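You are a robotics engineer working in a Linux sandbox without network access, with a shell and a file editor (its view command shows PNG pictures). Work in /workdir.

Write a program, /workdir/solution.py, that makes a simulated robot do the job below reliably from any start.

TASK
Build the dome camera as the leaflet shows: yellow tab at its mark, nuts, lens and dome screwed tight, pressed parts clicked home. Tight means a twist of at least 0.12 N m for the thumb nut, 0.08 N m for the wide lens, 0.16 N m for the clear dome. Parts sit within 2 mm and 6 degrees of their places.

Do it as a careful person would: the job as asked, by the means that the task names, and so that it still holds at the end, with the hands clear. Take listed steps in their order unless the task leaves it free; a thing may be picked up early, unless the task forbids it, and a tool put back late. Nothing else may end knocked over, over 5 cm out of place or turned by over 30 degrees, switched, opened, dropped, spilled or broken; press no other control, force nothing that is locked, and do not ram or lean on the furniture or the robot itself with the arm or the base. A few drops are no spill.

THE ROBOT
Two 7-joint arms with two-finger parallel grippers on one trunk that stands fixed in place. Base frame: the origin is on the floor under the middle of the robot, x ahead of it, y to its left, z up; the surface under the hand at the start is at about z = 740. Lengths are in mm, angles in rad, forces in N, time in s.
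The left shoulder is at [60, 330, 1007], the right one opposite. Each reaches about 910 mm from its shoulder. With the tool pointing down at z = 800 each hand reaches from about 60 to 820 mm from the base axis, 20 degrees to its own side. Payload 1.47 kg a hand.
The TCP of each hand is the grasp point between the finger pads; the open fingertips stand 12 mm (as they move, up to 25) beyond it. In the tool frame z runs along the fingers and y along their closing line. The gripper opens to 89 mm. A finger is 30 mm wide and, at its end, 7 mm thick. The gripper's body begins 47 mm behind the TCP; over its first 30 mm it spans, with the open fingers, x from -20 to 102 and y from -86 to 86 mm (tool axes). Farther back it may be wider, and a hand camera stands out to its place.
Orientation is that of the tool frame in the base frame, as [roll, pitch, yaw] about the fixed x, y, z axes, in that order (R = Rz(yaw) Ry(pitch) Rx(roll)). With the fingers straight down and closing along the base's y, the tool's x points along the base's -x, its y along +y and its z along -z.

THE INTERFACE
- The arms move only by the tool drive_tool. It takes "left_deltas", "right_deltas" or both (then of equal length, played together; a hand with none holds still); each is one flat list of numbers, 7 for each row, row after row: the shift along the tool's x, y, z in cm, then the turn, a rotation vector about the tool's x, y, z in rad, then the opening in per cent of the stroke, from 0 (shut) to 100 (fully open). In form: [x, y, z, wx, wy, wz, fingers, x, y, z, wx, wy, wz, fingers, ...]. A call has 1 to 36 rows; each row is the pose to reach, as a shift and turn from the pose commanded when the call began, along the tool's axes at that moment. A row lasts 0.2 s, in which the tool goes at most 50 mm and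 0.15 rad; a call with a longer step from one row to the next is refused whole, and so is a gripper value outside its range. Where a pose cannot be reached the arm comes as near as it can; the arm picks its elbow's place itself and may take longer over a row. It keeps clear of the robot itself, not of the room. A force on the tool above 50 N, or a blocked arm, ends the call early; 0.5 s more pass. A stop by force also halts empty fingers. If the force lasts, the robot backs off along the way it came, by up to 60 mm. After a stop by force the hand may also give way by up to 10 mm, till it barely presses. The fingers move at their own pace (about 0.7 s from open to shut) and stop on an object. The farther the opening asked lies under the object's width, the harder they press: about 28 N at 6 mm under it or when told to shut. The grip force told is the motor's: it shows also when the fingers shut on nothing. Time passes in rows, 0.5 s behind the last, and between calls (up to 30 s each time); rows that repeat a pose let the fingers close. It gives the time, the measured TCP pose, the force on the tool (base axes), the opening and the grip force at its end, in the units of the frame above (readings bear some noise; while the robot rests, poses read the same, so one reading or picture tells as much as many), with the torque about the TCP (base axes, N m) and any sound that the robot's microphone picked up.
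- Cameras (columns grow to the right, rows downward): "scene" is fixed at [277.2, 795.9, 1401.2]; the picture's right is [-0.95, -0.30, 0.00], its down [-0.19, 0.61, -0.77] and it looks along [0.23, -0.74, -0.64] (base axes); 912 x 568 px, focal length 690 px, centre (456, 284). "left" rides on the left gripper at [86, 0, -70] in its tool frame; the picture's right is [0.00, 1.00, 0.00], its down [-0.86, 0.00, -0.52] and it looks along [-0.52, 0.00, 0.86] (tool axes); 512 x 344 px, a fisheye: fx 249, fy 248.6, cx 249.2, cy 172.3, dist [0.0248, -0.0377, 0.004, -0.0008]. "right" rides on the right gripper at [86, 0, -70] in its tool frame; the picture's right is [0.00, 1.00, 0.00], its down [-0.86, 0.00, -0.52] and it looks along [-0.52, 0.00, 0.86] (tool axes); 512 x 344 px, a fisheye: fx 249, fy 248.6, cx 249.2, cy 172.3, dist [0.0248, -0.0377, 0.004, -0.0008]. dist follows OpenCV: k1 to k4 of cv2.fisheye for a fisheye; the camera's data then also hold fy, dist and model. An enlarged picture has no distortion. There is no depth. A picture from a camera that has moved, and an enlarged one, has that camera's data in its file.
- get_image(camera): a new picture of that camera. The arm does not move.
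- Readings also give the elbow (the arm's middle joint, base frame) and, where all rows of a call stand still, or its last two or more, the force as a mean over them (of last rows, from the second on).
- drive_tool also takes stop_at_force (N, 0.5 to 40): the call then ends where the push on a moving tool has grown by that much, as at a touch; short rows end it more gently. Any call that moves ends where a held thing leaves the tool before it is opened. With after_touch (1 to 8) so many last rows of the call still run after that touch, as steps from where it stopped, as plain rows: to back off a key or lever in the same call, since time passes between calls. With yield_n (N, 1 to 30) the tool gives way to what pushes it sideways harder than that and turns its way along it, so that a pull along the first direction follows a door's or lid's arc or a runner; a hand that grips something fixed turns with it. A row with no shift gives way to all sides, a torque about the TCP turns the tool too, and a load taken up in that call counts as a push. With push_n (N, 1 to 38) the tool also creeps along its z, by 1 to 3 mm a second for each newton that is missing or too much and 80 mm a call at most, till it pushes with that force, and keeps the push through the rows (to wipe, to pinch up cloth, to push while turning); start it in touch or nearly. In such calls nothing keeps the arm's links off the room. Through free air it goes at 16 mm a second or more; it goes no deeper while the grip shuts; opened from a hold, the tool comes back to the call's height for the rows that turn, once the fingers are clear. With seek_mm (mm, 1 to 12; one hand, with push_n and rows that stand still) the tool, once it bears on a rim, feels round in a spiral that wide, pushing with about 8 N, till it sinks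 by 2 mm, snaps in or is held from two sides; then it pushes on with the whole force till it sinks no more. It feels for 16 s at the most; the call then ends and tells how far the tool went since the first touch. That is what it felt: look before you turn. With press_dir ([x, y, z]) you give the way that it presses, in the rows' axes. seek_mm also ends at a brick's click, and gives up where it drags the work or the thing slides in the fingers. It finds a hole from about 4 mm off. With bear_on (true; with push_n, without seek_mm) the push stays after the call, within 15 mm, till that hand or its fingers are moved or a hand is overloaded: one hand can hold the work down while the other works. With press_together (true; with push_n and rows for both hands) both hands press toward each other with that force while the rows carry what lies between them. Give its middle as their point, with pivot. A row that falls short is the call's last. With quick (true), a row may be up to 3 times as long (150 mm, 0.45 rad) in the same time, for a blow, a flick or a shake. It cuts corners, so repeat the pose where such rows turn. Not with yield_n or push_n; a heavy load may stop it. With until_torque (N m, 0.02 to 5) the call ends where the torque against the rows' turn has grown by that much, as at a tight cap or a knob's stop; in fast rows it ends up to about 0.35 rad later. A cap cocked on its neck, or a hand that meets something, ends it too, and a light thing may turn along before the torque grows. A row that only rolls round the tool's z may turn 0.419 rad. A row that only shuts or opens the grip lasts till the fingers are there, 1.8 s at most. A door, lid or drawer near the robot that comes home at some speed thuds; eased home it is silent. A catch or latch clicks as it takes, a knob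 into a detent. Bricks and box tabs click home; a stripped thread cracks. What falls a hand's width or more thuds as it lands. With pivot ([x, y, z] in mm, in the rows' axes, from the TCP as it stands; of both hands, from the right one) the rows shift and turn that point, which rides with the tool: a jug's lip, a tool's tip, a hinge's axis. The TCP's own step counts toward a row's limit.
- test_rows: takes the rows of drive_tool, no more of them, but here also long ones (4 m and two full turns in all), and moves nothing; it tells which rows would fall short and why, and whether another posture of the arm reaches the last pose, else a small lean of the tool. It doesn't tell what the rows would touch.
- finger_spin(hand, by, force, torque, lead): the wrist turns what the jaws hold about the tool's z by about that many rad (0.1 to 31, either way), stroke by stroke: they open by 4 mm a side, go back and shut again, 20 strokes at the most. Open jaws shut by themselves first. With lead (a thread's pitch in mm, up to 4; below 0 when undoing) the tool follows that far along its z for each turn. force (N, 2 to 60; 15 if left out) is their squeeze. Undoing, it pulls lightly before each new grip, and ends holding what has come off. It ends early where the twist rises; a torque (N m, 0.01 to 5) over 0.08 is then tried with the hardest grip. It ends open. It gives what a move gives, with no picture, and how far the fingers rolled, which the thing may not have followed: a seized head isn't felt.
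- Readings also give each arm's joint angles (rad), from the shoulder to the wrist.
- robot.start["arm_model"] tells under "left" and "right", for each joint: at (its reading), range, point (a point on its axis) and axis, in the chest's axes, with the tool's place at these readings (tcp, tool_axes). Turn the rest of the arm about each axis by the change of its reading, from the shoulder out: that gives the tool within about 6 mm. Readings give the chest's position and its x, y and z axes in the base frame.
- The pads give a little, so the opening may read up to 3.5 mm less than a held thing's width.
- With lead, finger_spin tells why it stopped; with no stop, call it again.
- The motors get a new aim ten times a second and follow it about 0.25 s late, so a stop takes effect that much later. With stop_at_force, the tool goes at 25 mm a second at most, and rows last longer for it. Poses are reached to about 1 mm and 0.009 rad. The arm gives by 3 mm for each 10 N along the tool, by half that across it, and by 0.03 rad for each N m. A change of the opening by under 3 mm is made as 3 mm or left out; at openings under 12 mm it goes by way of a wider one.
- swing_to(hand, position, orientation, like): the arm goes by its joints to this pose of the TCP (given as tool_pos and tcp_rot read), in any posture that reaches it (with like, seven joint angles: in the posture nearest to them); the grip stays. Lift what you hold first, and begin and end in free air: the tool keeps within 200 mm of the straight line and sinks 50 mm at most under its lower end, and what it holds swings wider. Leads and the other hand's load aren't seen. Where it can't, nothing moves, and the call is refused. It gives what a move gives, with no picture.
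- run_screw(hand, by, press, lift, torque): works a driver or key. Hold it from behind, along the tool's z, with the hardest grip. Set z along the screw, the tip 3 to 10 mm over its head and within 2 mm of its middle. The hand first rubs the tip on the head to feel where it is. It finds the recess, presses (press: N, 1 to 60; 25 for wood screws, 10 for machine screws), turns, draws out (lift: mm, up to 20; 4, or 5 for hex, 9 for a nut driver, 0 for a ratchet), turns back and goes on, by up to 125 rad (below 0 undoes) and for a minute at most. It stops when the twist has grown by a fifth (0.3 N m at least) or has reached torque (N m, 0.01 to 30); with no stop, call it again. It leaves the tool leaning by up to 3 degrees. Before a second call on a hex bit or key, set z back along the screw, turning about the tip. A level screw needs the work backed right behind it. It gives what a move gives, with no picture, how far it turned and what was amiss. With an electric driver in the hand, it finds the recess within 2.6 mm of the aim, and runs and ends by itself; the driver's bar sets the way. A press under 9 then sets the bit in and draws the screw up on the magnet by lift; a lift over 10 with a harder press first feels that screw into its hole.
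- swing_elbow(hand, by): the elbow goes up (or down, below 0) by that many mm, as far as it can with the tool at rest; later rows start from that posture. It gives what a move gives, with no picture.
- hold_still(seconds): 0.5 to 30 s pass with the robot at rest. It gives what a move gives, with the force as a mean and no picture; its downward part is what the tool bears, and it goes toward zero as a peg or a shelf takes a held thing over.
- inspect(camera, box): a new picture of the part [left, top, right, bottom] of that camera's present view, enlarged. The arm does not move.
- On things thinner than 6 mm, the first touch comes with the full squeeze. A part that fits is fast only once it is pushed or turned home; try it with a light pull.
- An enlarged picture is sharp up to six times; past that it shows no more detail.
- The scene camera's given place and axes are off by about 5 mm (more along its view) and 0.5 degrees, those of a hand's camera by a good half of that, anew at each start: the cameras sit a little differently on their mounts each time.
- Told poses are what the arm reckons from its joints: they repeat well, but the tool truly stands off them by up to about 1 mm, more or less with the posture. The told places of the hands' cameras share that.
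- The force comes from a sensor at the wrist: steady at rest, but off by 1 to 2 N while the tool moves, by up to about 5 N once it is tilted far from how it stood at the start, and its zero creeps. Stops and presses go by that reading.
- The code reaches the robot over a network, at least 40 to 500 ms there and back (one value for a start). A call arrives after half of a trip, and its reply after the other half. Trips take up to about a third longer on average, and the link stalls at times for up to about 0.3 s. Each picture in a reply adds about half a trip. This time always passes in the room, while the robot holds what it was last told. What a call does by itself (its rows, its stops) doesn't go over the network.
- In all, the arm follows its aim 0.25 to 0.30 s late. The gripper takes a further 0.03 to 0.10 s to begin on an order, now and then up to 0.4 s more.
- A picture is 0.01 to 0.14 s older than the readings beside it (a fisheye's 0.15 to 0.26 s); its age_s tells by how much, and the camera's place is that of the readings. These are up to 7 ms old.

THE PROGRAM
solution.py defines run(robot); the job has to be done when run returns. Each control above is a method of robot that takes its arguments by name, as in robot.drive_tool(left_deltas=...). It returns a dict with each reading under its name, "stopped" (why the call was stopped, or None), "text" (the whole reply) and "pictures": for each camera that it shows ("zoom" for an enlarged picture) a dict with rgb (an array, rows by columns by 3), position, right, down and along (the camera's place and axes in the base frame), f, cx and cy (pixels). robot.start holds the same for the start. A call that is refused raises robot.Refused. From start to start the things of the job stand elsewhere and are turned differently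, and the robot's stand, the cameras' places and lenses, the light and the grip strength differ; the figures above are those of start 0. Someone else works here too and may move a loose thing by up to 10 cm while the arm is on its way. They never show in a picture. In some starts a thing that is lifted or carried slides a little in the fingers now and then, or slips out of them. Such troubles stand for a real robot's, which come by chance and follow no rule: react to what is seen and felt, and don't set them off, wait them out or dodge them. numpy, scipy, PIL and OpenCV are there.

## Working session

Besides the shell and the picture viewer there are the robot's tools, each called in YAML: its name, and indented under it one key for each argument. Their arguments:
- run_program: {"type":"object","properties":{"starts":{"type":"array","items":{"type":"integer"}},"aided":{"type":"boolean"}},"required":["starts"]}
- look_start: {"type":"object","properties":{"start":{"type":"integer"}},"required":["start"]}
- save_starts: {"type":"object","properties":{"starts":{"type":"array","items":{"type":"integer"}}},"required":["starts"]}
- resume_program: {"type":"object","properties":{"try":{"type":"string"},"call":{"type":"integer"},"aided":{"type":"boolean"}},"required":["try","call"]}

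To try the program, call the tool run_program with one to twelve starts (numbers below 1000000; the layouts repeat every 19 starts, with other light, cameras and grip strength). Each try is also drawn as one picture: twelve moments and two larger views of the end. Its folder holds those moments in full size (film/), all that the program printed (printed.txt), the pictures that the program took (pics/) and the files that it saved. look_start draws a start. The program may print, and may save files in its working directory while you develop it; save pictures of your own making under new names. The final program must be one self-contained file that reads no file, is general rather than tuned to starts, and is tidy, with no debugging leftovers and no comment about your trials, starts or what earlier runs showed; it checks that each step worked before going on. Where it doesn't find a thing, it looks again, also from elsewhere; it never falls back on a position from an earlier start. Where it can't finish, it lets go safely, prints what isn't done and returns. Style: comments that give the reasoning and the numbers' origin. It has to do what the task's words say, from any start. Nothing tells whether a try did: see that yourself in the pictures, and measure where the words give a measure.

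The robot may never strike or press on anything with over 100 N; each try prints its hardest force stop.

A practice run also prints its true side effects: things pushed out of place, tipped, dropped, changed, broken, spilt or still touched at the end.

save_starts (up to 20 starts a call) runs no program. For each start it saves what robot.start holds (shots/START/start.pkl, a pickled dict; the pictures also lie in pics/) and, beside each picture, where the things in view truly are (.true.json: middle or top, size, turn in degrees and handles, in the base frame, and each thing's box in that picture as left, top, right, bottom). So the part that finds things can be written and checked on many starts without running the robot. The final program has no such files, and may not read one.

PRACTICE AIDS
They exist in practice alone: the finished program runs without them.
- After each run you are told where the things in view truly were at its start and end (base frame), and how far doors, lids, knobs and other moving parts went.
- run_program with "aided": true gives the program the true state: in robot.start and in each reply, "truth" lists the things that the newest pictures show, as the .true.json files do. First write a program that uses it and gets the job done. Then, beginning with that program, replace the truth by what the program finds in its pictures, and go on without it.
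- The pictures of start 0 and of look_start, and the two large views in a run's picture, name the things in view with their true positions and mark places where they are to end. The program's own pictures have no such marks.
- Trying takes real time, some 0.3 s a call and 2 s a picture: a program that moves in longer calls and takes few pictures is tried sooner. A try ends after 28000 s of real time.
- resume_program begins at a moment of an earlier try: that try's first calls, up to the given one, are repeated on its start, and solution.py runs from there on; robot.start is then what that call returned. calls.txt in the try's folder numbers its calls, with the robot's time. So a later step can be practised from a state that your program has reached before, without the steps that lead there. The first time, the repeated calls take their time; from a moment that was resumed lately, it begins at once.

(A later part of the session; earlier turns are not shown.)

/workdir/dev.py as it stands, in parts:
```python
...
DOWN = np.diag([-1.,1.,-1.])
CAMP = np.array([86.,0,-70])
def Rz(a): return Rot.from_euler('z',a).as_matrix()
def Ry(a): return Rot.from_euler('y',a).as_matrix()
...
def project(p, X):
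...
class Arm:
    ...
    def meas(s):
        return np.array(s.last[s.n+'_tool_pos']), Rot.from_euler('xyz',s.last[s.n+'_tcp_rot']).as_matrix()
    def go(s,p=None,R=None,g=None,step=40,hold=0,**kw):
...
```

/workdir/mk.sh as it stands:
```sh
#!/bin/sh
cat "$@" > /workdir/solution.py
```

run_program:
  starts: [0]

```text
start 0: the program ran to its end; ended at 6 s after 27 calls; force stops 0; side effects: none; picture: runs/003_start0/film.png
truly, at the start (base frame, mm): camera base middle [524.0, 42.0, 752.0], turned 129.0 degrees; spacer sleeve middle [506.0, 176.0, 745.0], turned 43.0 degrees; spacer sleeve middle [659.0, 41.0, 745.0], turned -25.0 degrees; spacer sleeve middle [386.0, 10.0, 745.0], turned 13.0 degrees; round board middle [598.0, 287.0, 763.0], turned -118.0 degrees; drying capsule middle [526.0, 372.0, 755.0], turned -29.0 degrees; light seal middle [414.0, -163.0, 753.0], turned 93.0 degrees; dome liner middle [622.0, -170.0, 760.0], turned 62.0 degrees; thumb nut middle [561.0, 207.0, 754.0], turned -130.0 degrees; thumb nut middle [485.0, 292.0, 754.0], turned -104.0 degrees; thumb nut middle [512.0, 319.0, 754.0], turned 47.0 degrees; microphone middle [512.0, 436.0, 755.0], turned 136.0 degrees; radio card middle [477.0, 399.0, 751.0], turned 153.0 degrees; night module middle [720.0, 67.0, 750.0], turned -51.0 degrees; infrared ring middle [511.0, -159.0, 755.0], turned 153.0 degrees; wide lens middle [408.0, -251.0, 754.0], turned -1.0 degrees
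truly, at the end (base frame, mm): camera base middle [524.0, 42.0, 752.0], turned 129.0 degrees; spacer sleeve middle [506.0, 176.0, 745.0], turned 43.0 degrees; spacer sleeve middle [659.0, 41.0, 745.0], turned -25.0 degrees; spacer sleeve middle [386.0, 10.0, 745.0], turned 13.0 degrees; round board middle [598.0, 287.0, 763.0], turned -118.0 degrees; drying capsule middle [526.0, 372.0, 755.0], turned -29.0 degrees; light seal middle [414.0, -163.0, 753.0], turned 93.0 degrees; dome liner middle [622.0, -170.0, 760.0], turned 62.0 degrees; thumb nut middle [561.0, 207.0, 754.0], turned -130.0 degrees; thumb nut middle [485.0, 292.0, 754.0], turned -104.0 degrees; thumb nut middle [512.0, 319.0, 754.0], turned 47.0 degrees; microphone middle [512.0, 436.0, 755.0], turned 136.0 degrees; radio card middle [477.0, 399.0, 751.0], turned 153.0 degrees; night module middle [720.0, 67.0, 750.0], turned -51.0 degrees; infrared ring middle [511.0, -159.0, 755.0], turned 153.0 degrees; wide lens middle [408.0, -251.0, 754.0], turned -1.0 degrees
clock: 3.3
left_tool_pos: [373.5, 273.4, 1084.4]
left_tcp_rot: [-3.14, 0.002, 3.142]
left_ft_force: [0.0, 0.0, 0.0]
left_torque: [0.0, 0.01, 0.0]
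left_finger_gap: 88.7
left_gripper_force: 0.1
left_joint angles: [0.911, -0.649, -0.508, 2.19, -0.298, 1.538, -2.637]
left_elbow: [-6.0, 457.2, 1267.9]
right_tool_pos: [738.6, -49.6, 1012.2]
right_tcp_rot: [-3.14, 0.251, 3.056]
right_ft_force: [0.0, 0.1, 0.0]
right_torque: [-0.04, -0.01, -0.01]
right_finger_gap: 88.7
right_gripper_force: 0.1
right_joint angles: [0.461, 1.101, -0.202, 0.279, 0.066, 1.543, -2.662]
right_elbow: [319.9, -213.0, 1094.1]
right joints allow a turn about the tool's z of: [5.76, -0.349]
chest position: [-0.0, -0.0, 1007.0]
chest axes: [[1.0, 0.0, 0.0], [0.0, 1.0, 0.0], [0.0, 0.0, 1.0]]
taken
```

```bash
cd /workdir; ls runs/003_start0/pics | head -20; cat > mont.py <<'EOF'
import sys,numpy as np
from PIL import Image, ImageDraw
out,cols,size=sys.argv[1],int(sys.argv[2]),int(sys.argv[3])
fs=sys.argv[4:]
ims=[]
for f in fs:
    im=Image.open(f).convert('RGB'); 
    if size: im=im.resize((size,int(size*im.height/im.width)),Image.LANCZOS)
    ImageDraw.Draw(im).text((3,3),'/'.join(f.split('/')[-3:]).replace('/pics',''),fill=(255,255,0))
    ims.append(im)
w=max(i.width for i in ims);h=max(i.height for i in ims)
M=Image.new('RGB',(w*cols,h*((len(ims)+cols-1)//cols)))
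for k,i in enumerate(ims): M.paste(i,(w*(k%cols),h*(k//cols)))
M.save(out)
EOF
python3 mont.py tmp/m.png 5 300 runs/003_start0/pics/*zoom.png
```

```text
000_left.json
000_left.png
000_right.json
000_right.png
000_scene.json
000_scene.png
002_right.json
002_right.png
003_zoom.json
003_zoom.png
004_zoom.json
004_zoom.png
005_zoom.json
005_zoom.png
006_zoom.json
006_zoom.png
007_zoom.json
007_zoom.png
008_zoom.json
008_zoom.png
```

View /workdir/tmp/m.png

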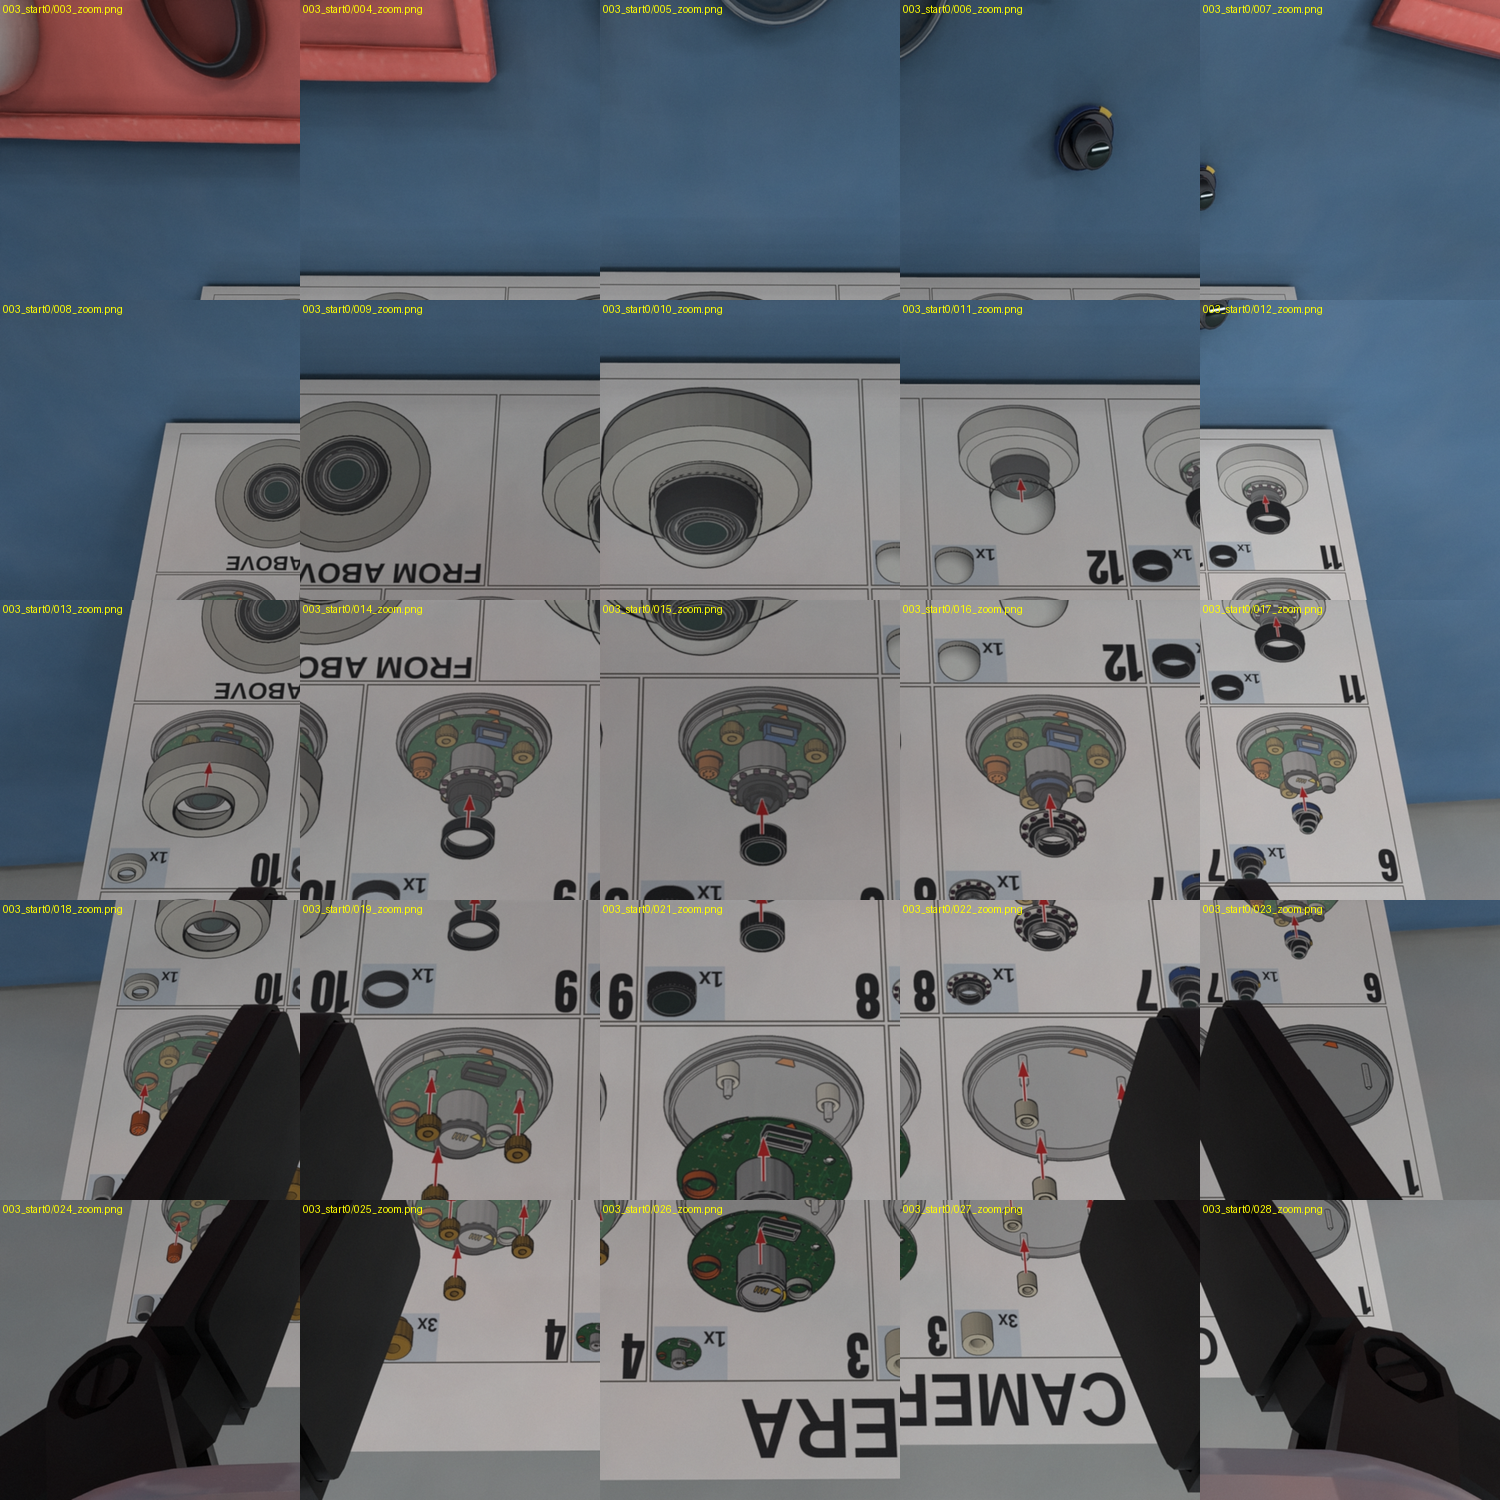

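```bash
cd /workdir; cat > e1.py <<'EOF'
import json
def run(robot):
    a=Arm(robot,'right')
    R=Rz(-0.09)@Ry(-0.6)@DOWN
    a.go(np.array([640,-40,1100])-R@CAMP,R)
    print(a.last['text'])
    r=robot.get_image(camera='right')
    pic=r['pictures']['right']
    for y in [125,45,-35,-115,-195]:
        X=np.array([905+ (y+50)*0.094,y-20,925])
        c=project(pic,X)[0]
        print(c)
        robot.inspect(camera='right',box=[int(c[0]-43),int(c[1]-43),int(c[0]+43),int(c[1]+43)])
EOF
./mk.sh dev.py e1.py
```

```text
(no output)
```

run_program:
  starts: [0]
  aided: true

```text
start 0: the program ran to its end; ended at 4 s after 7 calls; force stops 0; side effects: none; picture: runs/004_start0/film.png
truly, at the start (base frame, mm): camera base middle [524.0, 42.0, 752.0], turned 129.0 degrees; spacer sleeve middle [506.0, 176.0, 745.0], turned 43.0 degrees; spacer sleeve middle [659.0, 41.0, 745.0], turned -25.0 degrees; spacer sleeve middle [386.0, 10.0, 745.0], turned 13.0 degrees; round board middle [598.0, 287.0, 763.0], turned -118.0 degrees; drying capsule middle [526.0, 372.0, 755.0], turned -29.0 degrees; light seal middle [414.0, -163.0, 753.0], turned 93.0 degrees; dome liner middle [622.0, -170.0, 760.0], turned 62.0 degrees; thumb nut middle [561.0, 207.0, 754.0], turned -130.0 degrees; thumb nut middle [485.0, 292.0, 754.0], turned -104.0 degrees; thumb nut middle [512.0, 319.0, 754.0], turned 47.0 degrees; microphone middle [512.0, 436.0, 755.0], turned 136.0 degrees; radio card middle [477.0, 399.0, 751.0], turned 153.0 degrees; night module middle [720.0, 67.0, 750.0], turned -51.0 degrees; infrared ring middle [511.0, -159.0, 755.0], turned 153.0 degrees; wide lens middle [408.0, -251.0, 754.0], turned -1.0 degrees
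truly, at the end (base frame, mm): camera base middle [524.0, 42.0, 752.0], turned 129.0 degrees; spacer sleeve middle [506.0, 176.0, 745.0], turned 43.0 degrees; spacer sleeve middle [659.0, 41.0, 745.0], turned -25.0 degrees; spacer sleeve middle [386.0, 10.0, 745.0], turned 13.0 degrees; round board middle [598.0, 287.0, 763.0], turned -118.0 degrees; drying capsule middle [526.0, 372.0, 755.0], turned -29.0 degrees; light seal middle [414.0, -163.0, 753.0], turned 93.0 degrees; dome liner middle [622.0, -170.0, 760.0], turned 62.0 degrees; thumb nut middle [561.0, 207.0, 754.0], turned -130.0 degrees; thumb nut middle [485.0, 292.0, 754.0], turned -104.0 degrees; thumb nut middle [512.0, 319.0, 754.0], turned 47.0 degrees; microphone middle [512.0, 436.0, 755.0], turned 136.0 degrees; radio card middle [477.0, 399.0, 751.0], turned 153.0 degrees; night module middle [720.0, 67.0, 750.0], turned -51.0 degrees; infrared ring middle [511.0, -159.0, 755.0], turned 153.0 degrees; wide lens middle [408.0, -251.0, 754.0], turned -1.0 degrees
clock: 3.1
left_tool_pos: [373.5, 273.3, 1084.4]
left_tcp_rot: [-3.14, 0.002, 3.142]
left_ft_force: [0.0, 0.0, 0.1]
left_torque: [0.0, 0.0, -0.01]
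left_finger_gap: 88.7
left_gripper_force: 0.1
left_joint angles: [0.911, -0.649, -0.508, 2.19, -0.298, 1.538, -2.637]
left_elbow: [-6.0, 457.2, 1267.9]
right_tool_pos: [749.8, -50.0, 1090.9]
right_tcp_rot: [-3.14, 0.597, 3.056]
right_ft_force: [-0.4, 0.6, -0.3]
right_torque: [-0.11, -0.09, -0.03]
right_finger_gap: 88.7
right_gripper_force: 0.1
right_joint angles: [0.649, 0.616, -0.307, 1.077, -0.14, 0.951, -2.562]
right_elbow: [236.9, -216.0, 1217.1]
right joints allow a turn about the tool's z of: [5.934, -0.524]
chest position: [-0.0, -0.0, 1007.0]
chest axes: [[1.0, 0.0, 0.0], [0.0, 1.0, 0.0], [0.0, 0.0, 1.0]]
[371.05 138.75]
[317.08 136.39]
[256.01 135.14]
[194.01 135.29]
[137.76 136.74]
```

```bash
cd /workdir; d=$(ls -d runs/* | tail -1); python3 mont.py tmp/m.png 3 512 $d/pics/*zoom.png $d/pics/002_right.png
```

```text
(no output)
```

View /workdir/tmp/m.png

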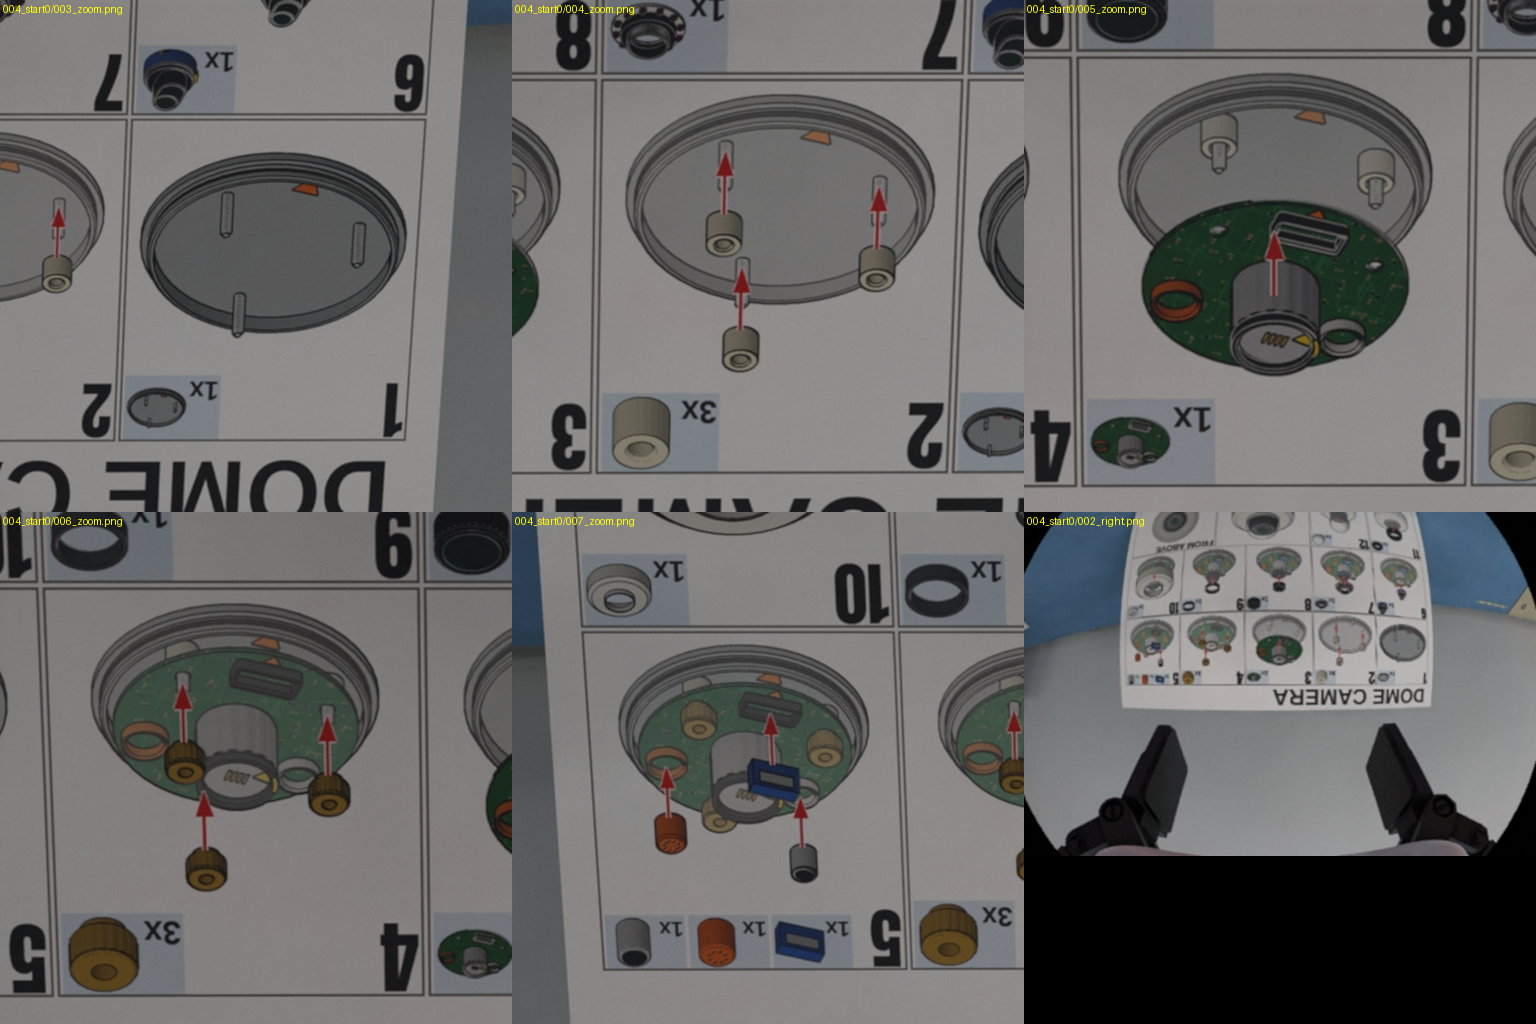

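```bash
cd /workdir; python3 - <<'EOF'
import pickle, numpy as np
s=pickle.load(open('shots/0/start.pkl','rb'))
p=s['pictures']['scene']
def ray(u,v): return p['along']+p['right']*(u-p['cx'])/p['f']+p['down']*(v-p['cy'])/p['f']
for u,v,z in [(388,243,745),(476,148,790)]:
    d=ray(u,v); print(p['position']+d*(z-p['position'][2])/d[2])
EOF
cat > e1.py <<'EOF'
import json
def zoomat(robot,a,X,rad):
    p,R=a.meas()
    pic=dict(robot.start['pictures'][a.n])
    p0=np.array(robot.start[a.n+'_tool_pos']);R0=Rot.from_euler('xyz',robot.start[a.n+'_tcp_rot']).as_matrix()
    T=R@R0.T
    for k in ['right','down','along']: pic[k]=T@pic[k]
    pic['position']=p+T@(pic['position']-p0)
    c=project(pic,X)[0]; h=max(rad*249/np.linalg.norm(np.array(X)-pic['position']),30)
    b=[int(max(0,c[0]-h)),int(max(0,c[1]-h)),int(min(512,c[0]+h)),int(min(344,c[1]+h))]
    r=robot.inspect(camera=a.n,box=b)
    print(b,r['text'],[t for t in r.get('truth',[]) if 'ous' in t['name'] or 'dome' in t['name'] or 'cover' in t['name']] , len(r.get('truth',[])))
    return r
def run(robot):
    L=Arm(robot,'left');Rr=Arm(robot,'right')
    L.go([400,350,1000],DOWN)
    parts=[('base',524,42,750,65),('sleeve',386,10,745,12),('seal',414,-163,753,25),('lens',408,-251,754,22),('ir',511,-159,755,28),('liner',622,-170,760,35),('housing',600,-290,770,75),('dome',655,-35,755,42),('night',720,67,750,18),
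           ('board',598,287,755,55),('nut',485,292,754,12),('capsule',526,372,755,12),('mic',512,436,755,12),('card',477,399,751,16)]
    for n,x,y,z,rad in parts:
        a=Rr if y<100 else L
        if n=='board': Rr.go([400,-300,1000],DOWN)
        X=np.array([x,y,z],float)
        for tilt,ang,dist in [(0.5,0,200),(0,0.6,190),(-0.55,1.12,210)]:
            R=Ry(tilt)@DOWN
            cam=X+dist*np.array([-np.sin(ang),0,np.cos(ang)])
            if n=='housing': cam=X+1.2*(cam-X)
            p=cam-R@CAMP
            a.go(p,R)
            print(n,p,a.last[a.n+'_tool_pos'])
            zoomat(robot,a,X,rad)
        a.go(a.p+[0,0,70])
EOF
./mk.sh dev.py e1.py
```

```text
[654.09810465 -30.0720342  745.        ]
[ 585.21824395 -296.54771108  790.        ]
```

run_program:
  starts: [0]
  aided: true

```text
start 0: the program ran to its end; ended at 108 s after 100 calls; force stops 0; side effects: none; picture: runs/005_start0/film.png
truly, at the start (base frame, mm): camera base middle [524.0, 42.0, 752.0], turned 129.0 degrees; spacer sleeve middle [506.0, 176.0, 745.0], turned 43.0 degrees; spacer sleeve middle [659.0, 41.0, 745.0], turned -25.0 degrees; spacer sleeve middle [386.0, 10.0, 745.0], turned 13.0 degrees; round board middle [598.0, 287.0, 763.0], turned -118.0 degrees; drying capsule middle [526.0, 372.0, 755.0], turned -29.0 degrees; light seal middle [414.0, -163.0, 753.0], turned 93.0 degrees; dome liner middle [622.0, -170.0, 760.0], turned 62.0 degrees; thumb nut middle [561.0, 207.0, 754.0], turned -130.0 degrees; thumb nut middle [485.0, 292.0, 754.0], turned -104.0 degrees; thumb nut middle [512.0, 319.0, 754.0], turned 47.0 degrees; microphone middle [512.0, 436.0, 755.0], turned 136.0 degrees; radio card middle [477.0, 399.0, 751.0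], turned 153.0 degrees; night module middle [720.0, 67.0, 750.0], turned -51.0 degrees; infrared ring middle [511.0, -159.0, 755.0], turned 153.0 degrees; wide lens middle [408.0, -251.0, 754.0], turned -1.0 degrees
truly, at the end (base frame, mm): camera base middle [524.0, 42.0, 752.0], turned 129.0 degrees; spacer sleeve middle [506.0, 176.0, 745.0], turned 43.0 degrees; spacer sleeve middle [659.0, 41.0, 745.0], turned -25.0 degrees; spacer sleeve middle [386.0, 10.0, 745.0], turned 13.0 degrees; round board middle [598.0, 287.0, 763.0], turned -118.0 degrees; drying capsule middle [526.0, 372.0, 755.0], turned -29.0 degrees; light seal middle [414.0, -163.0, 753.0], turned 93.0 degrees; dome liner middle [622.0, -170.0, 760.0], turned 62.0 degrees; thumb nut middle [561.0, 207.0, 754.0], turned -130.0 degrees; thumb nut middle [485.0, 292.0, 754.0], turned -104.0 degrees; thumb nut middle [512.0, 319.0, 754.0], turned 47.0 degrees; microphone middle [512.0, 436.0, 755.0], turned 136.0 degrees; radio card middle [477.0, 399.0, 751.0], turned 153.0 degrees; night module middle [720.0, 67.0, 750.0], turned -51.0 degrees; infrared ring middle [511.0, -159.0, 755.0], turned 153.0 degrees; wide lens middle [408.0, -251.0, 754.0], turned -1.0 degrees
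 [{'name': 'dome liner', 'centre': [622.0, -170.0, 760.0], 'size': [53.0, 53.0, 24.0], 'yaw': 62.0, 'tilt': 0, 'foot_top_z': [748.0, 772.0]}] 16
capsule [567.91 372.   852.34] [567.5, 371.8, 853.0]
[218, 132, 278, 192] 7.67 times; it has an f, cx and cy of its own [{'name': 'dome liner', 'centre': [622.0, -170.0, 760.0], 'size': [53.0, 53.0, 24.0], 'yaw': 62.0, 'tilt': 0, 'foot_top_z': [748.0, 772.0]}] 16
capsule [504.72 372.   841.81] [504.5, 372.4, 842.0]
[217, 156, 277, 216] 7.67 times; it has an f, cx and cy of its own [{'name': 'dome liner', 'centre': [622.0, -170.0, 760.0], 'size': [53.0, 53.0, 24.0], 'yaw': 62.0, 'tilt': 0, 'foot_top_z': [748.0, 772.0]}] 16
capsule [446.88 372.   831.77] [445.9, 371.9, 831.9]
[218, 148, 278, 208] 7.67 times; it has an f, cx and cy of its own [{'name': 'dome liner', 'centre': [622.0, -170.0, 760.0], 'size': [53.0, 53.0, 24.0], 'yaw': 62.0, 'tilt': 0, 'foot_top_z': [748.0, 772.0]}] 16
mic [553.91 436.   852.34] [553.7, 436.0, 852.2]
[218, 132, 278, 192] 7.67 times; it has an f, cx and cy of its own [{'name': 'dome liner', 'centre': [622.0, -170.0, 760.0], 'size': [53.0, 53.0, 24.0], 'yaw': 62.0, 'tilt': 0, 'foot_top_z': [748.0, 772.0]}] 16
mic [490.72 436.   841.81] [490.6, 436.0, 842.3]
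[217, 155, 277, 215] 7.67 times; it has an f, cx and cy of its own [{'name': 'dome liner', 'centre': [622.0, -170.0, 760.0], 'size': [53.0, 53.0, 24.0], 'yaw': 62.0, 'tilt': 0, 'foot_top_z': [748.0, 772.0]}] 16
mic [432.88 436.   831.77] [432.9, 434.9, 832.0]
[219, 148, 279, 208] 7.67 times; it has an f, cx and cy of its own [{'name': 'dome liner', 'centre': [622.0, -170.0, 760.0], 'size': [53.0, 53.0, 24.0], 'yaw': 62.0, 'tilt': 0, 'foot_top_z': [748.0, 772.0]}] 16
card [518.91 399.   848.34] [518.9, 398.7, 848.4]
[218, 131, 278, 191] 7.67 times; it has an f, cx and cy of its own [{'name': 'dome liner', 'centre': [622.0, -170.0, 760.0], 'size': [53.0, 53.0, 24.0], 'yaw': 62.0, 'tilt': 0, 'foot_top_z': [748.0, 772.0]}] 16
card [455.72 399.   837.81] [456.0, 398.9, 838.4]
[217, 155, 277, 215] 7.67 times; it has an f, cx and cy of its own [{'name': 'dome liner', 'centre': [622.0, -170.0, 760.0], 'size': [53.0, 53.0, 24.0], 'yaw': 62.0, 'tilt': 0, 'foot_top_z': [748.0, 772.0]}] 16
card [397.88 399.   827.77] [397.2, 398.9, 828.4]
[218, 148, 278, 208] 7.67 times; it has an f, cx and cy of its own [{'name': 'dome liner', 'centre': [622.0, -170.0, 760.0], 'size': [53.0, 53.0, 24.0], 'yaw': 62.0, 'tilt': 0, 'foot_top_z': [748.0, 772.0]}] 16
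```

```bash
cd /workdir; d=$(ls -d runs/* | tail -1); fs=($(ls $d/pics/*zoom.png)); python3 mont.py tmp/m.png 3 512 ${fs[@]:0:9};python3 mont.py tmp/m2.png 3 512 ${fs[@]:9:9}; python3 mont.py tmp/m3.png 3 512 ${fs[@]:18:9}; python3 mont.py tmp/m4.png 3 512 ${fs[@]:27:9}; python3 mont.py tmp/m5.png 3 512 ${fs[@]:36:9}
```

```text
(no output)
```

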